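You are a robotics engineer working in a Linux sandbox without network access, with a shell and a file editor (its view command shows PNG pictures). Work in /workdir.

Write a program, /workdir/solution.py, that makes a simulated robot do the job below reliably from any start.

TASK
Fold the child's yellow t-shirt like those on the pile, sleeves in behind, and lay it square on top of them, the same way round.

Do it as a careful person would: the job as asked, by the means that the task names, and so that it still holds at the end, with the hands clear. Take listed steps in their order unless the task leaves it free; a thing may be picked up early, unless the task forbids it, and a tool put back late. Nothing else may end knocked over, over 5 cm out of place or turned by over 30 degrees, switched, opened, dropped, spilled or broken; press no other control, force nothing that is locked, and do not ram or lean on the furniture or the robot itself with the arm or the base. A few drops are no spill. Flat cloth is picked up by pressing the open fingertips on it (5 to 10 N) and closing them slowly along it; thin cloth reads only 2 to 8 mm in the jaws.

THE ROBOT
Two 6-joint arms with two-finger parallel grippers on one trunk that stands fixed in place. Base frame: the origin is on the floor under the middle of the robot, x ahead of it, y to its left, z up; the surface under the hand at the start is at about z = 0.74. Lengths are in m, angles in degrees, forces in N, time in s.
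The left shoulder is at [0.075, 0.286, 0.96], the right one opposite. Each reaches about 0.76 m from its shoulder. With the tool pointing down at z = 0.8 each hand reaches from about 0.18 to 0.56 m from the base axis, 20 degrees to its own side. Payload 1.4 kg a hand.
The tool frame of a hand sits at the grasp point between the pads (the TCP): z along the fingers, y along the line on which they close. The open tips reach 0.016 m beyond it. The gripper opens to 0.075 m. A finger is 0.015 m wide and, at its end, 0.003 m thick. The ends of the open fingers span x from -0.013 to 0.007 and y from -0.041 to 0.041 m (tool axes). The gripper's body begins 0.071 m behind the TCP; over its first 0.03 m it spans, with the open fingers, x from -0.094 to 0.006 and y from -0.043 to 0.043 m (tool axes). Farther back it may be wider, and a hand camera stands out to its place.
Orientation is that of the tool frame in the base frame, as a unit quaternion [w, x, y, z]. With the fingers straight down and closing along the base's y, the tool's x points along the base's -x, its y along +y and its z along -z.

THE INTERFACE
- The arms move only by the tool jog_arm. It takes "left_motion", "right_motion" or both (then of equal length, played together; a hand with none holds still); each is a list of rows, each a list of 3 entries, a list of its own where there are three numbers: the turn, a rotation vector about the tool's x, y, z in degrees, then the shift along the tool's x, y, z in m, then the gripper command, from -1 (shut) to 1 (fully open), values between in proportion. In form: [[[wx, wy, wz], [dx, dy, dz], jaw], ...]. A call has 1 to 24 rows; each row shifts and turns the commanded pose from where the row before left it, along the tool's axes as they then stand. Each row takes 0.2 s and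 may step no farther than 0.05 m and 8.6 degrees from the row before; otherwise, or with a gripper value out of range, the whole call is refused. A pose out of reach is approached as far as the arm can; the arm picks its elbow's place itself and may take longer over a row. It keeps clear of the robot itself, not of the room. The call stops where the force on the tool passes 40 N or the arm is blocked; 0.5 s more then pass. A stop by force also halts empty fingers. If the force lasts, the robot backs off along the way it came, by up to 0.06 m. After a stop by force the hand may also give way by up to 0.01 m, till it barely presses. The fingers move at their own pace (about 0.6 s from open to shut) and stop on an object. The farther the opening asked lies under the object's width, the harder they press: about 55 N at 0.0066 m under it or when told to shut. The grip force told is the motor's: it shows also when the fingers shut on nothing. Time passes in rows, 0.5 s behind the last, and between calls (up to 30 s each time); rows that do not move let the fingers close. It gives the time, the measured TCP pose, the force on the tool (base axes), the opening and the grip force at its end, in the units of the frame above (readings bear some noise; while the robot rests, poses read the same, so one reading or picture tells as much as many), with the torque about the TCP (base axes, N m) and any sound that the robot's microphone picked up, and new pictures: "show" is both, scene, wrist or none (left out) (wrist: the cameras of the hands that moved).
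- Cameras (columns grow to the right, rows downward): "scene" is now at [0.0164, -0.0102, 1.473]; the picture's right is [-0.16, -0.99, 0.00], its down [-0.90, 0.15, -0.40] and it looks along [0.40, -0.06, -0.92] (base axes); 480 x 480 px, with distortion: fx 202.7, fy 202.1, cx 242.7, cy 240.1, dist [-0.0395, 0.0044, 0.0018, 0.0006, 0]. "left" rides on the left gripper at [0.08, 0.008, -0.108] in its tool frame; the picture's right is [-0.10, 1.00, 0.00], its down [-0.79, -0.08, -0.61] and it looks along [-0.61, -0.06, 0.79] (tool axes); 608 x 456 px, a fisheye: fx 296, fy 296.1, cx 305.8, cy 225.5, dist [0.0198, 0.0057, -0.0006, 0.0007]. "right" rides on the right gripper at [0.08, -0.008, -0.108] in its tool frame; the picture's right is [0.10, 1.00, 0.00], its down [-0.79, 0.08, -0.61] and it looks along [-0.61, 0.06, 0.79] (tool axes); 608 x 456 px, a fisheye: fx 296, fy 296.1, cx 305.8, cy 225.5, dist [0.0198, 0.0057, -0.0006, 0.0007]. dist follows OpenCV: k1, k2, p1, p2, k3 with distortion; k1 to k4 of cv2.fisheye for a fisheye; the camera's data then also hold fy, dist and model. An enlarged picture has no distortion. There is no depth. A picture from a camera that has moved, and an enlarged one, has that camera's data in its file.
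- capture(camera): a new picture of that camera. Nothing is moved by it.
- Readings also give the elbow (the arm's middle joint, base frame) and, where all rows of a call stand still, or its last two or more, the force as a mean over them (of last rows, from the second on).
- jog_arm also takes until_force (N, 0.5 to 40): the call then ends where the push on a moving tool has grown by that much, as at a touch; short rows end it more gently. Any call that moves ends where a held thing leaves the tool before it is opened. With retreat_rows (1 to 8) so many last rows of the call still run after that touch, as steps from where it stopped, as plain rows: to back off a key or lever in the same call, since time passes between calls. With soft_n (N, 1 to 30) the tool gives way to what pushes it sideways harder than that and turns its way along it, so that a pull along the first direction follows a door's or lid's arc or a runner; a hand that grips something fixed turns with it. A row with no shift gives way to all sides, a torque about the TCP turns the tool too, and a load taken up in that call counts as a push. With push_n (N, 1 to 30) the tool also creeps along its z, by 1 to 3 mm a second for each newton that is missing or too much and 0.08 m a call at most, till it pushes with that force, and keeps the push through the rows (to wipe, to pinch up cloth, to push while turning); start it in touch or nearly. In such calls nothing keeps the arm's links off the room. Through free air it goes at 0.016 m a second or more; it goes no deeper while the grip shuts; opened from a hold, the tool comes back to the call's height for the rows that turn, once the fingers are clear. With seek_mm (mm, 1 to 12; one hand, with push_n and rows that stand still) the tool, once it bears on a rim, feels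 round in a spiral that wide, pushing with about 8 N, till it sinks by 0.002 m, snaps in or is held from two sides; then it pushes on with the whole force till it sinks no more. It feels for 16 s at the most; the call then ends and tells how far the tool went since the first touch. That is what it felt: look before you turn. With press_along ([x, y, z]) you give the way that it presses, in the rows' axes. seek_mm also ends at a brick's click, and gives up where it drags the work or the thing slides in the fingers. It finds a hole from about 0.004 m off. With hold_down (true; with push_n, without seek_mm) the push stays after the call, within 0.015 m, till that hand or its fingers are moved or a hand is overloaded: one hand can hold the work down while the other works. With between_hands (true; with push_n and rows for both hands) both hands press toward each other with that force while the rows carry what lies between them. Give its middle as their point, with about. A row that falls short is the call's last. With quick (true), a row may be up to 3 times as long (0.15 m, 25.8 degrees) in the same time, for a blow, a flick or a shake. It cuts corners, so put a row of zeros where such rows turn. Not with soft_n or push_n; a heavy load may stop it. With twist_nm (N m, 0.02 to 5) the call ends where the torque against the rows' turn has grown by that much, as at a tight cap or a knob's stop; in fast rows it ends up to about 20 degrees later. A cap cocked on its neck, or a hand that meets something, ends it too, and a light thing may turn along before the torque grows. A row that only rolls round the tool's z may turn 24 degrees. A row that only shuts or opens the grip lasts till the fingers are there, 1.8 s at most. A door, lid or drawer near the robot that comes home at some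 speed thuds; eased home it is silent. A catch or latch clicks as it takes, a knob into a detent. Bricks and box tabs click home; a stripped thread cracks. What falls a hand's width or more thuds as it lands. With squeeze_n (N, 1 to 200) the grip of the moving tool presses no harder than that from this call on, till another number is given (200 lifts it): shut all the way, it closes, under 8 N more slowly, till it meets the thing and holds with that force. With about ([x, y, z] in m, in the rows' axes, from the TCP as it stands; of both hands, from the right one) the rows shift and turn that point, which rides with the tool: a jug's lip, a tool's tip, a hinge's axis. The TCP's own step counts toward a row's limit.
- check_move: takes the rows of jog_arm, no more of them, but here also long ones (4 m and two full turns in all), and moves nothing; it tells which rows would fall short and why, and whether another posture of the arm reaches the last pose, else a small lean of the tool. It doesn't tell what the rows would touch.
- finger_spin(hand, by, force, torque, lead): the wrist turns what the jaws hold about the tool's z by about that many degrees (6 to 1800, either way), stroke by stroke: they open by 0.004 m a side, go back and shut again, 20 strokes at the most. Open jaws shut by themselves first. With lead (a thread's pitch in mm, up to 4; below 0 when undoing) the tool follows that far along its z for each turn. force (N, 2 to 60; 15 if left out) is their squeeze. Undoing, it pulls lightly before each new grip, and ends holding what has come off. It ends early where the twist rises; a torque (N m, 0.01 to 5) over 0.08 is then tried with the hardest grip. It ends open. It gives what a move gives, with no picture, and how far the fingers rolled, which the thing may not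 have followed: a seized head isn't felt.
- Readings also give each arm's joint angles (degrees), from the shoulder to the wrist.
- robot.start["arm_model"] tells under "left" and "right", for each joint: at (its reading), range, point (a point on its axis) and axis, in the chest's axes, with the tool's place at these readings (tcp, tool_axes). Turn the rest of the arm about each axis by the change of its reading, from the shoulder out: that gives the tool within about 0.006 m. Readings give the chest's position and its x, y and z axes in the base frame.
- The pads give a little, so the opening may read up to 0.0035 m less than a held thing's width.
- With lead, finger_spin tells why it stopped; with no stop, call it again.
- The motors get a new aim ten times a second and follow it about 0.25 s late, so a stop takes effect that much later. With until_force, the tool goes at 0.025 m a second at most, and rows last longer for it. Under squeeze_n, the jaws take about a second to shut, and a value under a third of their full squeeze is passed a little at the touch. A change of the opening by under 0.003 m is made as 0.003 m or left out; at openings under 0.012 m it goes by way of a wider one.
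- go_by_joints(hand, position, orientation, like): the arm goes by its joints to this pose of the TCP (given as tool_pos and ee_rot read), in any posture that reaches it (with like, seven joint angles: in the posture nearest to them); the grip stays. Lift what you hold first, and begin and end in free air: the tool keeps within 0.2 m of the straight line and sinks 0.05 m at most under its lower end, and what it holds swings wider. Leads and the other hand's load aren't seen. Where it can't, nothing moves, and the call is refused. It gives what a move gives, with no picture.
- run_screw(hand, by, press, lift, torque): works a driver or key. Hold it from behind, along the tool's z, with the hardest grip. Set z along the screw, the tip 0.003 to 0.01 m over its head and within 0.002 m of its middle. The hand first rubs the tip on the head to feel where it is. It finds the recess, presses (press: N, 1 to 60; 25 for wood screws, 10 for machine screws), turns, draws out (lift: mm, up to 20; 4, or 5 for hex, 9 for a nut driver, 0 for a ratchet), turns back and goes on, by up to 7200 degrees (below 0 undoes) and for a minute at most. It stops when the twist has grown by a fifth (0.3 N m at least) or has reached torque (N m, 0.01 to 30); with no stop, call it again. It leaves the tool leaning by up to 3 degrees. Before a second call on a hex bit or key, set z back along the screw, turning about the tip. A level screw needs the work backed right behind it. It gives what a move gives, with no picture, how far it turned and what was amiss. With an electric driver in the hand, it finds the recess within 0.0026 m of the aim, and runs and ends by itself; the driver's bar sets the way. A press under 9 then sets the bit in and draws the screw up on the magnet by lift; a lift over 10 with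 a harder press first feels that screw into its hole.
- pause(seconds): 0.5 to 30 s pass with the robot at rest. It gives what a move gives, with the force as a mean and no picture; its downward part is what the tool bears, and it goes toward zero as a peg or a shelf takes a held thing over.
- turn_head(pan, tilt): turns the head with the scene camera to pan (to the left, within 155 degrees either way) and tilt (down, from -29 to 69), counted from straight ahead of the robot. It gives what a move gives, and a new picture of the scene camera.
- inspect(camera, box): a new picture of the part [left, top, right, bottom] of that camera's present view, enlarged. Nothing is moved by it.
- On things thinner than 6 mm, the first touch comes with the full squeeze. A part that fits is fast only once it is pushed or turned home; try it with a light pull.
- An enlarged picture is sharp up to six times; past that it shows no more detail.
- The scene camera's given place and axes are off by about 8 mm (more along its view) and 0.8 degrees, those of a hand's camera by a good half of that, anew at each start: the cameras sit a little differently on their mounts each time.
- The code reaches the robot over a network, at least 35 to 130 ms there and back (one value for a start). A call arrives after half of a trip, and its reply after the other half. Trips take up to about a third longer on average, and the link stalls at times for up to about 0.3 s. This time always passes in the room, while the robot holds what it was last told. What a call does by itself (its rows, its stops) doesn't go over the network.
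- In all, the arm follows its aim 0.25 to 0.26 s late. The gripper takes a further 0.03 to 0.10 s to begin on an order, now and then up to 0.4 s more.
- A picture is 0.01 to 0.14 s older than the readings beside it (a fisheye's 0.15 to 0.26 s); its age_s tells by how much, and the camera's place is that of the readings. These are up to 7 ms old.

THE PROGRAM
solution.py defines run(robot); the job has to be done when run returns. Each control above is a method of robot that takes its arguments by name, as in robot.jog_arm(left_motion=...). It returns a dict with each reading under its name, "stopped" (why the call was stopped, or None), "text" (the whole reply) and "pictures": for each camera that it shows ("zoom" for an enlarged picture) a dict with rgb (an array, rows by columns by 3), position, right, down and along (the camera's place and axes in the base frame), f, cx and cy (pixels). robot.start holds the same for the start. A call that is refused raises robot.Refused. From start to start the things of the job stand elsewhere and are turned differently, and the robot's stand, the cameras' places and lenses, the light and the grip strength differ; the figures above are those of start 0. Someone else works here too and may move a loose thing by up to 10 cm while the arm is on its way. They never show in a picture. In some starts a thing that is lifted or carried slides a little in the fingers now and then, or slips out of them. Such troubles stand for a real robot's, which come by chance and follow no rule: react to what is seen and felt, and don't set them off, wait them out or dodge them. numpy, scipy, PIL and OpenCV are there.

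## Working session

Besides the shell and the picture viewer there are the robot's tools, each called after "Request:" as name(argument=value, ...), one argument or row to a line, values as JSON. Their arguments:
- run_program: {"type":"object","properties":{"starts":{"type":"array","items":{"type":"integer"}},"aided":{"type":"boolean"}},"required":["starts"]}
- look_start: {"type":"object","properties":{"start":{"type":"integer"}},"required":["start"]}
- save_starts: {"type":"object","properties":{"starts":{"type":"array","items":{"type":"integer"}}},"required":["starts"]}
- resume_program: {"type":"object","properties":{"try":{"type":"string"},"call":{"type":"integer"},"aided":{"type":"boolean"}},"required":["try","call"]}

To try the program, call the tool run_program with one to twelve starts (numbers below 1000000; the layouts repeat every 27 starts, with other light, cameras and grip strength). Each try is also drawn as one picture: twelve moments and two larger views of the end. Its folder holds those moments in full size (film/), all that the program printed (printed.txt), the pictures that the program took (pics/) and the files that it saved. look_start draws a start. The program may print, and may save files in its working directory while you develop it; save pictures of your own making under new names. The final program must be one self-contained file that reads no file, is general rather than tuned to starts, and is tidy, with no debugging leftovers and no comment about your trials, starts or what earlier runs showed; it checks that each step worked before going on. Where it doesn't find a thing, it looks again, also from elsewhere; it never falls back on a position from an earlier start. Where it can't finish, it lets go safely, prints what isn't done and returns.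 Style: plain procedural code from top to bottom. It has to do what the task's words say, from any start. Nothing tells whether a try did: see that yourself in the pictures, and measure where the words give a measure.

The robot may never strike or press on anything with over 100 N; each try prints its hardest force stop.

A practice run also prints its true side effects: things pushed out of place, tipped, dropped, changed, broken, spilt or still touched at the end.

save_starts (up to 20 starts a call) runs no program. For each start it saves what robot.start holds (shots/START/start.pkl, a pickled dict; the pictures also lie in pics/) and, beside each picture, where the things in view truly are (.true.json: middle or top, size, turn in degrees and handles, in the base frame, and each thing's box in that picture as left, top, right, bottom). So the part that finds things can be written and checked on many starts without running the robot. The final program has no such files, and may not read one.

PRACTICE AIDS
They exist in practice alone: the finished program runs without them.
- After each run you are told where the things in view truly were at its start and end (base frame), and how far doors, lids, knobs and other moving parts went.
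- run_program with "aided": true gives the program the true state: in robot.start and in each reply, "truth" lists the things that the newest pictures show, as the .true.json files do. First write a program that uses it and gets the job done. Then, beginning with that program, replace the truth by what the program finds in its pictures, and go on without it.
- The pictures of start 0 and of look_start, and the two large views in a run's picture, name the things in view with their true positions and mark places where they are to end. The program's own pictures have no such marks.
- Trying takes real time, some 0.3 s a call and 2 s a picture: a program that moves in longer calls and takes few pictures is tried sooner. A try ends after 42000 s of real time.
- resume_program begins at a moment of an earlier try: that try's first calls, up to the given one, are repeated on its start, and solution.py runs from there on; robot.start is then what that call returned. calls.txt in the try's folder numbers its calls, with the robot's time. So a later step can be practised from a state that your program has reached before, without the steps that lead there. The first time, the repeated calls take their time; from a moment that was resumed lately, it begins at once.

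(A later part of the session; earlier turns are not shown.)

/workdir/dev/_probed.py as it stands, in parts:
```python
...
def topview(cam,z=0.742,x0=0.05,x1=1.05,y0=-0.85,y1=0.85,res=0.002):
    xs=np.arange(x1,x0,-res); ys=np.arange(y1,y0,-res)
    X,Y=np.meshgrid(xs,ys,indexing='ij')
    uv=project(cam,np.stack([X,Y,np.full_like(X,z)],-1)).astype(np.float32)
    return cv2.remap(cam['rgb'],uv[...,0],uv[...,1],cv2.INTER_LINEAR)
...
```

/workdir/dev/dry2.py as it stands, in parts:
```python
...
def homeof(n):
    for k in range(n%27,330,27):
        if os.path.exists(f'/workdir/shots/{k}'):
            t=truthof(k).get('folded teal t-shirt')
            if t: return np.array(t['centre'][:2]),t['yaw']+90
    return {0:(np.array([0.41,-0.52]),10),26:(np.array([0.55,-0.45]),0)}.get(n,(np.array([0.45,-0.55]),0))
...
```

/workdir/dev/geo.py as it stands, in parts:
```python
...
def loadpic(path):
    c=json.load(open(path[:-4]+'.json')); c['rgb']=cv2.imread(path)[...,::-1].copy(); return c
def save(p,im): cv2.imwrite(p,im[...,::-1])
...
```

```bash
cd /workdir; cat dev/x1.py dev/var.py dev/wrap.py dev/mk.py dev/dry2.py dev/seq.py dev/pk.py dev/tv.py
```

```text
def poke(robot, pile, r, s, spread=0.0):
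    middle, heading = pile["middle"], pile["heading"]; a, b = axes(heading)
    def k(d, z):
        p, R, _ = tips_at("right", at(middle + r * a + (d - 0.1) * b, z), aim(heading - 90, -20), spread, heading)
        return {"right": (p, R, spread)}
    xy = np.clip(k(-0.04, 0.85)["right"][0][:2], [0.3, -0.55], [0.42, 0])
    move(robot, {"right": reaching("right", at(xy, 0.94), aim(-50), spread)}, k(-0.04, 0.85))
    move(robot, k(-0.035, 0.76))
    z = touch_table(robot, "right")
    keys = [k(-0.035 + (s + 0.035) * i / 4, z) for i in range(5)]
    jog(robot, rows_through(keys[1:], 0.015, keys[0]), push_n=1, press_along=(-pose("right")[1][2]).tolist())
    move(robot, k(s - 0.03, z + 0.01), k(s - 0.035, 0.86))
    stand_aside(robot)
    new = search(robot, find_pile, "pile", (0.42, -0.4), 0.4)
    note('POKE', r, s, 'moved', (np.array([a, b]) @ (new["middle"] - middle) * 1000).round(), round(new["heading"] - heading, 1))
    return new

def run(robot):
    now.update(robot.start, left_asked=FULL, right_asked=FULL)
    turn_head(robot, 0, 60)
    stand_aside(robot)
    home = pile = search(robot, find_pile, "pile", (0.42, -0.45), 0.36)
    shirt = search(robot, find_shirt, "shirt")
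    for r in (0.05, -0.05, 0.0):
        if pile["middle"][1] < -0.39: pile = poke(robot, pile, r, 0.08)
    a, b = axes(shirt["heading"]); xy = shirt["hem"] + 0.18 * a - 0.12 * b
    take(robot, shirt, {"left": ([xy, xy + 0.03 * b, xy + 0.06 * b], -40, 10)}, 0.05, likely=np.zeros(2))
    for x in ([reaching("left", at(xy + 0.08 * b, 0.84), aim(-30), 0), reaching("left", np.array([0.48, 0.2, 0.86]), aim(0), 0), reaching("left", np.array([0.48, 0.36, 0.78]), aim(0), 0)],):
        try_move(robot, *[{"left": k} for k in x], step=0.049)
    jog(robot, {"left": [row(0.04)]})
    stand_aside(robot)
    if pile["middle"][1] < -0.29:
        push_pile(robot, home, 1, route_in(pile["middle"], pile["heading"]))
        pile = search(robot, find_pile, "pile", (0.42, -0.22), 0.36)
    plan = [(0.42, -0.22, 5)] * int(pile["middle"][0] > 0.46) + [(0.41, -0.16, 52), (0.37, -0.14, 85), (0.39, -0.14, 85), (0.37, -0.14, 85), (0.41, -0.16, 45), (0.41, -0.25, 0), (0.52, -0.25, 0), (0.41, -0.25, 0)]
    for i, (x, y, h) in enumerate(plan):
        T['split'] = i in (0, 2)
        old = pile
        try: carry_pile(robot, home, pile, np.array([x, y]), h)
        except Unfinished as e:
            note('UNF', e); stand_aside(robot)
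        pile = search(robot, find_pile, "pile", (0.42, -0.22), 0.36)
        note('CARRY', (old["middle"] * 1000).round(), round(old["heading"]), '>', (x, y, h), 'err', ((pile["middle"] - (x, y)) * 1000).round(), round(pile["heading"] - h, 1))

VAR={0:{},3:dict(force=5),5:dict(force=12),9:dict(lean=35),24:dict(lean=41),4:dict(touch=False),
     10:dict(),11:dict(force=5,lean=35),17:dict(force=12),18:{},19:dict(touch=False,force=5),23:dict()}



# ---- dev wrapper
import sys, time, traceback
np.set_printoptions(precision=3, suppress=True, linewidth=200)
T0 = time.time()
def note(*a):
    with open('log.txt', 'a') as f: print(*a, file=f)
class Proxy:
    def __init__(s, r): s.r = r; s.start = r.start; s.Refused = r.Refused; s.n = 0
    def __getattr__(s, name):
        def call(**k):
            f = sys._getframe(1); names = []
            while f and f.f_code.co_name != 'run': names.append(f.f_code.co_name); f = f.f_back
            names = [a for a in names if a not in ('jog', 'try_move', 'move', '<dictcomp>', 'w')]
            before = {h: pose(h) for h in HANDS}
            r = getattr(s.r, name)(**k); s.n += 1
            t = f"#{s.n} {name} {'<'.join(names[:3])} t={r.get('time_s')} real={time.time()-T0:.0f}" + (f" STOP={r['stopped']}" if r.get('stopped') else '')
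            if name == 'pause': t += ''.join(f"\n     {h[0]} p={np.array(r[h+'_tool_pos'])} F={r[h+'_force']}" for h in HANDS)
            if name == 'jog_arm':
                for h in HANDS:
                    if h + '_motion' not in k: continue
                    p, R = before[h]
                    for w, d, j in k[h + '_motion']: p = p + R @ d; R = R @ Rotation.from_rotvec(w, degrees=True).as_matrix()
                    q = np.array(r[h + '_tool_pos'])
                    t += f"\n     {h[0]} p={q} e={((q-p)*1000).round()} rot={np.degrees(Rotation.from_matrix(Rotation.from_quat(np.roll(r[h+'_ee_rot'],-1)).as_matrix()@R.T).as_rotvec()).round()} F={r[h+'_force']} w={r[h+'_grip_width']*1000:.1f}"
                if 'short' in r['text']: t += '\n     TEXT ' + ' | '.join(l for l in r['text'].split('\n') if 'short' in l)[:300]
            note(t); return r
        return call
def spy(name, show):
    f = globals()[name]
    def w(*a, **k):
        r = f(*a, **k); note('   >', name, show(r, a)); return r
    globals()[name] = w
brief = lambda r, a: r and {k: np.round(v, 3).tolist() for k, v in r.items() if k not in ('edges', 'points', 'top')}
for _n in ('find_shirt', 'find_strip', 'find_pile', 'find_loaded_pile'): spy(_n, brief)
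spy('hand_error', lambda r, a: (a[1], 'ok' if r else 'BAD', now.get('fit') and ((now['fit'][1][:3]*1000).round(), np.degrees(now['fit'][1][3:]).round(1), np.round(now['fit'][2:], 2))))
spy('carry_pile', lambda r, a: ('goal', a[3], round(a[4])))
spy('push_pile', lambda r, a: ('goal', a[3][-1][0], round(a[3][-1][1])))
spy('touch_table', lambda r, a: (a[1], round(r, 4)))
job = run
def run(robot):
    n = which(robot); T.update(VAR.get(n, {})); note('variant', n, VAR.get(n))
    robot = Proxy(robot)
    try: job(robot)
    except Exception as e:
        note('FAIL', traceback.format_exc()[-900:]); print('FAIL', e)
    try: look(robot, (0.42, -0.35), 0.45)
    except Exception: pass
    note('END', now['time_s'], round(time.time() - T0))
import sys,pickle,glob
sig={}
for f in glob.glob('shots/*/start.pkl'):
    d=pickle.load(open(f,'rb')); sig[tuple(d['left_tool_pos'][:2]+d['right_tool_pos'][:2])]=int(f.split('/')[1])
src=''.join(open(f).read() for f in sys.argv[1:])
src+=f"\nSIG={sig}\ndef which(robot):\n    d=robot.start; k=np.array(d['left_tool_pos'][:2]+d['right_tool_pos'][:2])\n    return min((np.abs(np.array(a)-k).sum(),b) for a,b in SIG.items())[1]\n"
open('solution.py','w').write(src)
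# dry run of dev/main.py with ideal perception; optional probe output
import sys,pickle,json,os,traceback,numpy as np
sys.path.insert(0,'/workdir/dev')
from scipy.spatial.transform import Rotation as Rot
from geo import truthof,trueframe
from ik import ik
import main as M
np.set_printoptions(precision=3,suppress=True,linewidth=170)
def homeof(n):
    for k in range(n%27,330,27):
        if os.path.exists(f'/workdir/shots/{k}'):
            t=truthof(k).get('folded teal t-shirt')
            if t: return np.array(t['centre'][:2]),t['yaw']+90
    return {0:(np.array([0.41,-0.52]),10),26:(np.array([0.55,-0.45]),0)}.get(n,(np.array([0.45,-0.55]),0))
CALLS=[]; RNG=np.random.default_rng(len(sys.argv))
class Fake:
    class Refused(Exception): pass
    def __init__(s,n):
        s.start=pickle.load(open(f'/workdir/shots/{n}/start.pkl','rb')); s.r=dict(s.start,text=''); s.n=0; s.num=n; s.bad=[]
    def jog_arm(s,**k):
        r=dict(s.r); s.n+=1; rows=[]
        f=sys._getframe(1); names=[]
        while f: names.append(f.f_code.co_name); f=f.f_back
        tag='/'.join([a for a in names if a not in('jog','try_move','move','carry_cloth','<module>','run','dry')][:2])
        n=len(k.get('left_motion') or k['right_motion']); assert 1<=n<=24
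        for i in range(n):
            for h in ['left','right']:
                if h+'_motion' not in k: continue
                q=r[h+'_ee_rot']; R=Rot.from_quat([q[1],q[2],q[3],q[0]]); p=np.array(r[h+'_tool_pos'])
                w,d,j=k[h+'_motion'][i]
                assert np.linalg.norm(w)<8.6 and np.linalg.norm(d)<0.05 and -1<=j<=1,(w,d,j)
                p=p+R.apply(d); R=R*Rot.from_rotvec(w,degrees=True)
                a,dd=ik(h,p,R.as_matrix())
                if dd>0.5155 or abs(a[3])>88 or abs(a[5])>118 or a[2]>175 or not 2<a[4]<178: s.bad.append(f'{s.n} {tag} {h} {p.round(3)} {a.round(0)} {dd:.3f}')
                q=R.as_quat(); r[h+'_ee_rot']=[q[3],*q[:3]]; r[h+'_tool_pos']=p.tolist(); r[h+'_grip_width']=max(0.0035,(j+1)*0.0375)
            if i%4==3 or i==n-1: rows.append([np.round(r[h+x],4).tolist() for h in('left','right') for x in('_tool_pos','_ee_rot')])
        CALLS.append((s.num,tag,rows))
        r['time_s']+=n*0.2+0.6; s.r=r; return r
    def turn_head(s,**k): return s.r
    def pause(s,**k): return s.r
push,carry=M.push_pile,M.carry_pile
def dry(n,verbose=False):
    f=Fake(n); c,u,v=trueframe(truthof(n)['yellow t-shirt']); mid,hd=homeof(n); P={'middle':mid,'heading':hd,'length':0.229,'width':0.189}; ops=[]
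    hem=np.array([max(0.375,c[0]+0.075),0.035]); a,b=M.axes(M.LANE)
    pts=hem+np.stack(np.mgrid[0:0.43:0.004,-0.095:0.096:0.005],-1).reshape(-1,2)@np.array([a,b])
    def search(robot,finder,name,*near):
        if finder is M.find_shirt: return {'hem':c,'heading':M.bearing(u)}
        if finder is M.find_strip: return {'hem':hem,'heading':M.LANE,'length':0.43,'widths':np.full(9,0.19),'points':pts}
        return dict(P)
    def pp(robot,size,way,places):
        push(robot,size,way,places); P['middle'],P['heading']=places[-1]; ops.append(f"push{P['middle'].round(2)}{P['heading']:.0f}")
    def cp(robot,size,pile,goal,gh):
        carry(robot,size,pile,goal,gh); P['middle']=goal; P['heading']=gh-0.1*(gh-pile['heading']); ops.append(f"carry{P['middle'].round(2)}{P['heading']:.0f}")
    M.search=search; M.push_pile=pp; M.carry_pile=cp; M.hand_error=lambda *a:(RNG.uniform(-1,1,2)*0.02*('-e' in sys.argv),np.eye(3))
    try: M.run(f); e=''
    except M.Unfinished as x: e='UNFINISHED '+str(x)
    print(n,mid.round(2),round(hd),'t',round(f.r['time_s']),'bad',len(f.bad),e,' '.join(ops) if verbose else len(ops))
    seen=set()
    for b in f.bad:
        k=b.split()[0]
        if k not in seen: seen.add(k); print('     ',b)
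if __name__=='__main__':
    args=[a for a in sys.argv[1:] if a[0]!='-']
    for n in map(int,args) if args else range(27): dry(n,'-v' in sys.argv)
    if '-p' in sys.argv:
        CALLS=[c for c in CALLS if '-s' not in sys.argv or any(a in c[1] for a in('take','sleeves'))]
        open('/workdir/solution.py','w').write(open('/workdir/dev/lib0.py').read()+f"\nCALLS={CALLS}\n"+'''
def run(robot):
    init(robot); bad=0
    def P(p,q): return (p,Rot.from_quat([q[1],q[2],q[3],q[0]]).as_matrix())
    for i,(n,tag,rows) in enumerate(CALLS):
        if i and CALLS[i-1][0]==n: rows=CALLS[i-1][2][-1:]+rows
        r0=rows[0]; rows=[[[0.3,0.45,1.0],[0,0,1,0],[0.3,-0.3,1.0],[0,0,1,0]],[[0.3,0.45,1.0],[0,0,1,0],r0[2],r0[3]]]+rows
        ks=[dict(left=P(r[0],r[1]),right=P(r[2],r[3])) for r in rows]
        try: t=check(robot,*ks)['text']
        except Exception as e: t='short ERR '+str(e)
        if 'short' in t: bad+=1; note(n,i,tag,len(ks),t[:330],'\\n     ',[(r[0],r[2]) for r in rows])
    note('bad',bad,'of',len(CALLS))
''')
import sys; sys.path.insert(0,'/workdir/dev')
from tv import *
n=int(sys.argv[1]); ss=sys.argv[2:]; rows=[]
for s in ss:
    z=sorted(glob.glob(f'/workdir/runs/{n:03d}_start{s}/pics/*zoom.png'))
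    ims=[]
    for f in z[-12:]:
        im=topview(loadpic(f),0.77,0.2,0.7,-0.5,0.05,0.0034)
        cv2.putText(im,s+' '+f.split('/')[-1][:3],(3,12),0,0.4,(0,255,255),1); ims.append(im)
    rows.append(np.hstack(ims+[ims[0]*0]*(12-len(ims))))
save('/tmp/a.png',np.vstack(rows))
import sys,re; sys.path.insert(0,'/workdir/dev')
from tv import *
def zooms(d):
    L=[l for l in open(d+'/log.txt').read().split('\n') if l.startswith('#')]
    Z=sorted(glob.glob(d+'/pics/*zoom.png')); out=[]; k=0; seen=[]
    for l in L:
        if ' inspect ' in l:
            if k<len(Z): out.append((Z[k],l,list(seen)))
            k+=1; seen=[]
        else: seen.append(l)
    return out
if __name__=='__main__':
    n=int(sys.argv[1]); fs=[]
    for d in runs(n):
        z=zooms(d)
        for i,(f,l,seen) in enumerate(z):
            if any('carry_cloth<fold_onto_pile' in s for s in seen): fs.append(f)
    print(fs)
    tvs(fs,4,0.2,0.56,-0.32,0.16,0.001,0.79)
import sys,glob; sys.path.insert(0,'/workdir/dev')
from geo import *
def tvs(files,cols=5,x0=0.1,x1=0.8,y0=-0.35,y1=0.35,res=0.002,z=0.748,out='/tmp/a.png'):
    ims=[]
    for f in files:
        im=topview(loadpic(f),z,x0,x1,y0,y1,res)
        for x in np.arange(0,1,0.1):
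            for y in np.arange(-0.8,0.8,0.1): cv2.circle(im,(int(round((y1-y)/res)),int(round((x1-x)/res))),1,(255,255,255),-1)
        cv2.putText(im,f.split('/')[-3][4:]+' '+f.split('/')[-1][:3],(3,14),0,0.5,(0,255,255),1); ims.append(im)
    rows=[np.hstack(ims[i:i+cols]) for i in range(0,len(ims),cols)]; W=rows[0].shape[1]
    save(out,np.vstack([np.pad(r,((0,0),(0,W-r.shape[1]),(0,0))) for r in rows]))
def runs(n): return sorted(glob.glob(f'/workdir/runs/{n:03d}_*'),key=lambda d:int(d.split('start')[1].split('_')[0]))
def last(n,kind='zoom',i=-1): return [sorted(glob.glob(f'{d}/pics/*{kind}.png'))[i] for d in runs(n) if glob.glob(f'{d}/pics/*{kind}.png')]
```

View /tmp/a.png

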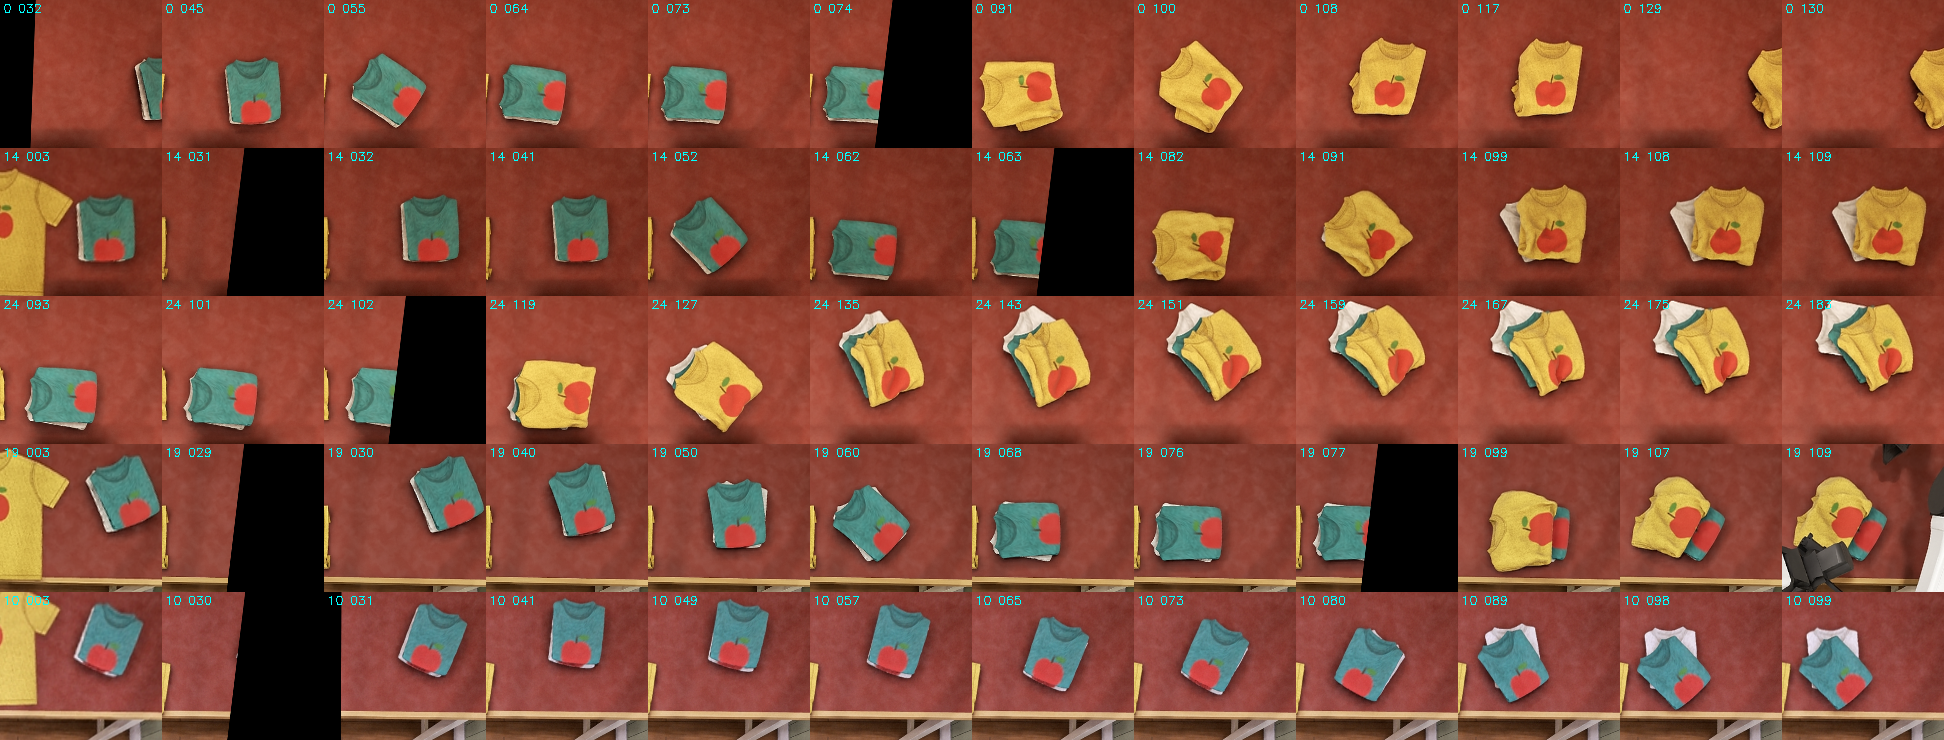

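```bash
cd /workdir; cat dev/geo.py; ls runs/026_start0/pics | head -30; grep -h POKE runs/026_*/log.txt; nproc; free -g | head -2
```

```text
import numpy as np, cv2, pickle, json
def project(cam, P):
    P=np.asarray(P,float); d=P-np.asarray(cam['position'])
    x,y,z=d@np.asarray(cam['right']),d@np.asarray(cam['down']),d@np.asarray(cam['along'])
    k=cam.get('dist'); fy=cam.get('fy',cam['f'])
    if cam.get('model')=='fisheye':
        r=np.hypot(x,y)+1e-12; t=np.arctan2(r,z)
        s=t*(1+k[0]*t**2+k[1]*t**4+k[2]*t**6+k[3]*t**8)/r
        a,b=x*s,y*s
    else:
        z=np.maximum(z,1e-6); a,b=x/z,y/z
        if k is not None:
            r2=a*a+b*b; g=1+k[0]*r2+k[1]*r2**2+k[4]*r2**3
            a,b=a*g+2*k[2]*a*b+k[3]*(r2+2*a*a), b*g+k[2]*(r2+2*b*b)+2*k[3]*a*b
    return np.stack([cam['cx']+cam['f']*a,cam['cy']+fy*b],-1)
def topview(cam,z=0.742,x0=0.05,x1=1.05,y0=-0.85,y1=0.85,res=0.002):
    xs=np.arange(x1,x0,-res); ys=np.arange(y1,y0,-res)
    X,Y=np.meshgrid(xs,ys,indexing='ij')
    uv=project(cam,np.stack([X,Y,np.full_like(X,z)],-1)).astype(np.float32)
    return cv2.remap(cam['rgb'],uv[...,0],uv[...,1],cv2.INTER_LINEAR)
def grid(im,x1,y1,res,step=0.1):
    im=im.copy()
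    for x in np.arange(-1,1.5,step):
        r=int(round((x1-x)/res))
        if 0<=r<im.shape[0]:
            im[r,::4]=255; cv2.putText(im,f'{x:.2f}',(0,r),0,0.35,(255,255,255))
    for y in np.arange(-1,1.5,step):
        c=int(round((y1-y)/res))
        if 0<=c<im.shape[1]:
            im[::4,c]=255; cv2.putText(im,f'{y:.2f}',(c,10),0,0.35,(255,255,255))
    return im
def loadpic(path):
    c=json.load(open(path[:-4]+'.json')); c['rgb']=cv2.imread(path)[...,::-1].copy(); return c
def save(p,im): cv2.imwrite(p,im[...,::-1])
HALF=np.array([[0,0.1665],[0.257,0.1665],[0.249,0.203],[0.343,0.259],[0.408,0.150],[0.438,0.068],[0.452,0.054],[0.440,0.035],[0.436,0]])
OUT=np.vstack([HALF,HALF[-2::-1]*[1,-1]])
def rays(cam,uv):
    uv=np.asarray(uv,float).reshape(-1,1,2); K=np.array([[cam['f'],0,cam['cx']],[0,cam.get('fy',cam['f']),cam['cy']],[0,0,1.]])
    if cam.get('model')=='fisheye': ab=cv2.fisheye.undistortPoints(uv,K,np.array(cam['dist'],float))
    else: ab=cv2.undistortPoints(uv,K,np.array(cam.get('dist',np.zeros(5)),float))
    ab=ab.reshape(-1,2)
    return ab[:,:1]*np.array(cam['right'])+ab[:,1:]*np.array(cam['down'])+np.array(cam['along'])
def polydist(P,poly):
    a=poly; b=np.roll(poly,-1,0); e=b-a
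    t=np.clip(((P[:,None]-a)*e).sum(-1)/(e*e).sum(-1),0,1); d=P[:,None]-a-t[...,None]*e
    n=np.linalg.norm(d,axis=-1); i=n.argmin(1); r=np.arange(len(P))
    return n[r,i]*np.sign(e[i,0]*d[r,i,1]-e[i,1]*d[r,i,0])
def truthof(s):
    T={}
    for c in ['scene','left','right']:
        for t in json.load(open(f'/workdir/shots/{s}/pics/000_{c}.true.json'))['things']: T[t['name']]=t
    return T
def trueframe(t):
    o=np.array(t['own_corners'])[:,:2]; c=(o[0]+o[1])/2; v=o[0]-o[1]+o[3]-o[2]; v/=np.linalg.norm(v)
    return c,np.array([v[1],-v[0]]),v
000_left.json
000_left.png
000_right.json
000_right.png
000_scene.json
000_scene.png
001_scene.json
001_scene.png
003_zoom.json
003_zoom.png
004_zoom.json
004_zoom.png
013_zoom.json
013_zoom.png
023_zoom.json
023_zoom.png
032_zoom.json
032_zoom.png
036_left.json
036_left.png
059_zoom.json
059_zoom.png
076_zoom.json
076_zoom.png
088_zoom.json
088_zoom.png
103_zoom.json
103_zoom.png
115_zoom.json
115_zoom.png
POKE 0.05 0.08 moved [-6. 59.] 22.4
POKE -0.05 0.08 moved [16. 52.] -17.4
POKE 0.0 0.08 moved [ 6. 73.] -2.2
POKE 0.05 0.08 moved [-15.  53.] 11.5
POKE -0.05 0.08 moved [16. 36.] -17.1
POKE 0.0 0.08 moved [ 8. 70.] -6.1
POKE 0.05 0.08 moved [-26.  69.] 27.4
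POKE -0.05 0.08 moved [18. 72.] -15.8
POKE 0.05 0.08 moved [-1. 35.] 22.6
POKE -0.05 0.08 moved [15. 46.] -10.7
POKE 0.0 0.08 moved [ 4. 64.] -0.3
POKE 0.05 0.08 moved [ 3. 35.] 22.6
POKE -0.05 0.08 moved [ 7. 41.] -16.3
POKE 0.0 0.08 moved [ 1. 54.] 6.8
POKE 0.05 0.08 moved [-3. 57.] 29.9
POKE -0.05 0.08 moved [18. 60.] -19.7
POKE 0.05 0.08 moved [ 1. 53.] 19.2
POKE -0.05 0.08 moved [13. 45.] -22.5
POKE 0.05 0.08 moved [-3. 54.] 24.8
POKE 0.05 0.08 moved [-2. 54.] 26.3
2
               total        used        free      shared  buff/cache   available
Mem:               3           0           3           0           0           3
```

```bash
cd /workdir; cat > dev/tab.py <<'E'
import sys; sys.path.insert(0,'/workdir/dev')
from tv import *
import main as M
from dry2 import homeof
ims=[]
for n in range(27):
    fs=sorted(glob.glob(f'runs/0[2]*_start{n}/pics/001_scene.png')) or [f'shots/{n}/pics/000_scene.png']
    im=topview(loadpic(fs[-1]),0.74,0.1,0.9,-0.95,0.6,0.004)
    m,h=homeof(n)
    cv2.circle(im,(int((0.6-m[1])/0.004),int((0.9-m[0])/0.004)),3,(255,255,255),-1)
    cv2.putText(im,str(n),(3,14),0,0.5,(0,255,255),1); ims.append(im)
ims+= [ims[0]*0]*3
save('/tmp/a.png',np.vstack([np.hstack(ims[i:i+5]) for i in range(0,30,5)]))
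E
python3 dev/tab.py
```

```text
(no output)
```

View /tmp/a.png

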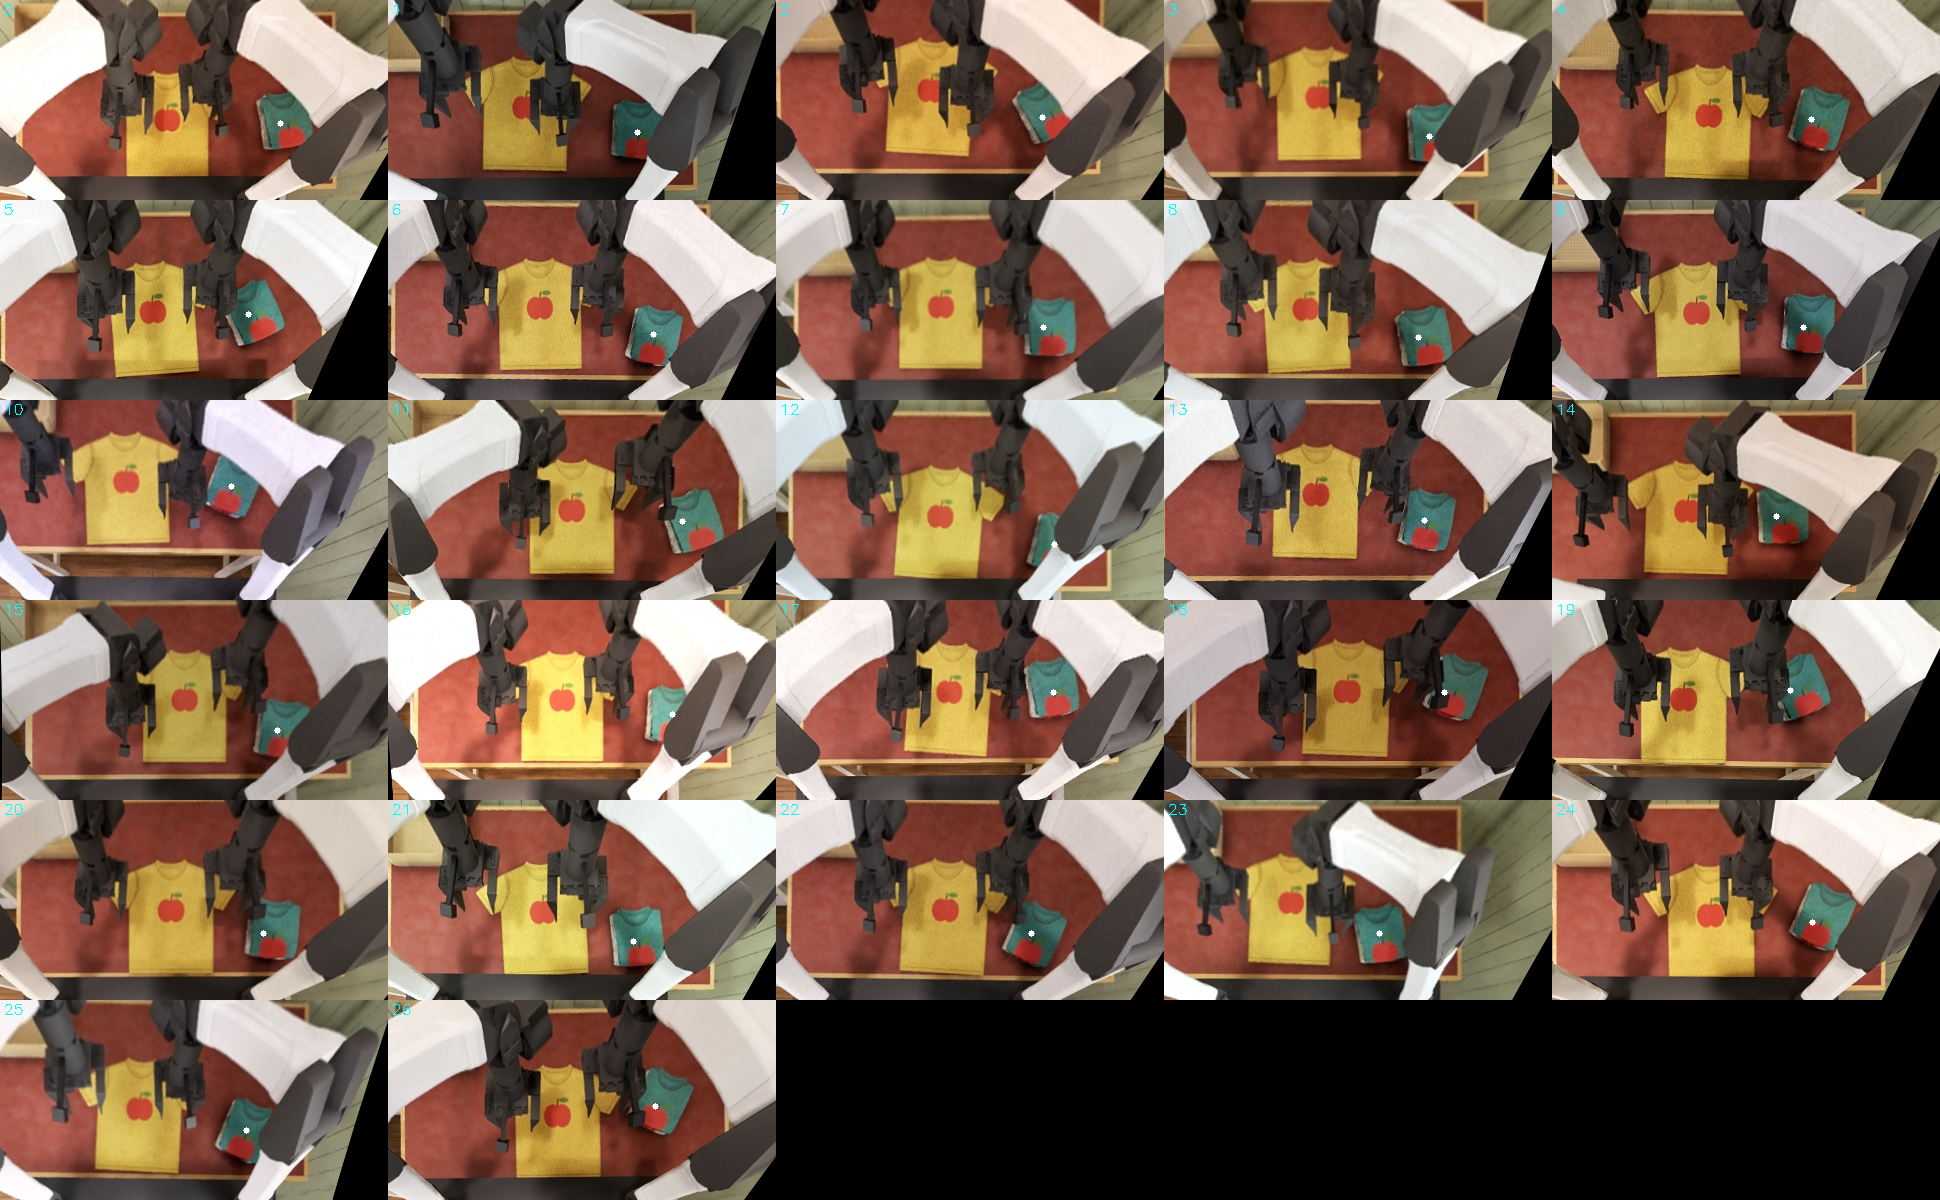

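```bash
cd /workdir; for s in 0 5 9 23 11; do echo "== $s"; grep -A1 -E "jog_arm (poke|touch_table<poke)" runs/026_start$s/log.txt | grep -v '^--' | head -10 | cut -c1-150; done; grep -h "touch_table (" runs/026_*/log.txt | awk '{print $3,$4}' | tr '\n' ' ' | cut -c1-600
```

```text
== 0
#5 jog_arm poke t=8.6 real=23
     r p=[ 0.469 -0.645  0.865] e=[-6. -0.  1.] rot=[ 1.  2. -1.] F=[-2.6, 2.4, -0.4] w=0.0
#6 jog_arm poke t=9.8 real=26
     r p=[ 0.476 -0.64   0.775] e=[1. 1. 1.] rot=[ 0. -1. -0.] F=[-1.3, 2.8, 0.8] w=0.0
#7 jog_arm touch_table<poke t=11.7 real=31
     r p=[ 0.479 -0.642  0.772] e=[ 3. -2. -3.] rot=[-1. -1.  0.] F=[-0.3, 0.0, 1.3] w=0.0
#8 jog_arm poke t=14.1 real=40
     r p=[ 0.468 -0.536  0.763] e=[ 7.  0. -9.] rot=[ 1. -3.  1.] F=[1.6, -1.3, -1.4] w=0.0
#9 jog_arm poke t=15.7 real=46
     r p=[ 0.461 -0.567  0.875] e=[3. 1. 0.] rot=[-0.  1. -0.] F=[1.3, -0.2, -0.8] w=0.0
== 5
#5 jog_arm poke t=7.7 real=20
     r p=[ 0.531 -0.495  0.867] e=[-6.  1.  2.] rot=[ 1.  2. -0.] F=[-2.9, 0.8, -0.5] w=0.0
#6 jog_arm poke t=9.1 real=23
     r p=[ 0.54  -0.493  0.776] e=[5. 1. 1.] rot=[ 0. -0. -2.] F=[-3.1, 2.6, -0.6] w=0.0
#7 jog_arm touch_table<poke t=11.1 real=28
     r p=[ 0.543 -0.494  0.773] e=[ 3. -0. -3.] rot=[ 0. -1.  0.] F=[-2.3, 1.8, 0.5] w=0.0
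#8 jog_arm poke t=13.3 real=36
     r p=[ 0.506 -0.39   0.767] e=[ 5.  0. -7.] rot=[ 0. -3.  1.] F=[-1.4, 0.7, 0.8] w=0.0
#9 jog_arm poke t=14.7 real=41
     r p=[ 0.5   -0.428  0.869] e=[-1. -2. -6.] rot=[-1.  2. -1.] F=[3.2, -0.8, 0.9] w=0.0
== 9
#5 jog_arm poke t=8.4 real=22
     r p=[ 0.431 -0.553  0.868] e=[-2.  2.  2.] rot=[ 1.  1. -0.] F=[0.8, 0.0, 0.8] w=0.0
#6 jog_arm poke t=9.6 real=25
     r p=[ 0.438 -0.547  0.779] e=[2. 2. 3.] rot=[ 1. -1. -0.] F=[-2.2, 1.3, 0.9] w=0.0
#7 jog_arm touch_table<poke t=11.6 real=29
     r p=[ 0.439 -0.548  0.772] e=[ 2. -1. -6.] rot=[-0. -0. -0.] F=[-2.2, 2.2, 0.5] w=0.0
#8 jog_arm poke t=13.7 real=37
     r p=[ 0.442 -0.436  0.762] e=[ -4.  -2. -13.] rot=[-1.  1.  0.] F=[1.3, -2.1, -1.4] w=0.0
#9 jog_arm poke t=15.1 real=42
     r p=[ 0.446 -0.471  0.874] e=[ 7. -1. -2.] rot=[ 0. -1. -1.] F=[0.5, 0.4, -0.5] w=0.0
== 23
== 11
#5 jog_arm poke t=9.2 real=25
     r p=[ 0.48  -0.693  0.859] e=[-10.   6.  -2.] rot=[ 1.  2. -0.] F=[-0.7, 0.4, -0.3] w=0.0
#6 jog_arm poke t=10.2 real=28
     r p=[ 0.499 -0.699  0.772] e=[ 9. -4. -1.] rot=[ 0. -1. -0.] F=[-3.5, 3.5, -0.8] w=0.0
#7 jog_arm touch_table<poke t=12.2 real=33
     r p=[ 0.502 -0.703  0.769] e=[ 3. -4. -3.] rot=[-1. -1. -0.] F=[0.7, -0.2, 0.5] w=0.0
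#8 jog_arm poke t=14.5 real=40
     r p=[ 0.469 -0.608  0.759] e=[  5.  -6. -10.] rot=[-2. -1. -1.] F=[-2.6, 3.4, 0.5] w=0.0
#9 jog_arm poke t=16.3 real=48
     r p=[ 0.464 -0.619  0.87 ] e=[ 2.  4. -4.] rot=[ 2. -0.  1.] F=[-0.4, -1.1, -0.6] w=0.0
('right', np.float64(0.7577)) ('right', np.float64(0.7573)) ('right', np.float64(0.7573)) ('left', np.float64(0.7536)) ('right', np.float64(0.7533)) ('left', np.float64(0.7524)) ('right', np.float64(0.7582)) ('left', np.float64(0.7533)) ('right', np.float64(0.7524)) ('left', np.float64(0.757)) ('right', np.float64(0.7558)) ('left', np.float64(0.7566)) ('right', np.float64(0.7536)) ('left', np.float64(0.758)) ('right', np.float64(0.7538)) ('left', np.float64(0.7521)) ('right', np.float64(0.7559)) ('left', np.float64(0.7537)) ('right', np.float64(0.757)) ('left', np.float64(0.7544)) ('right', np
```

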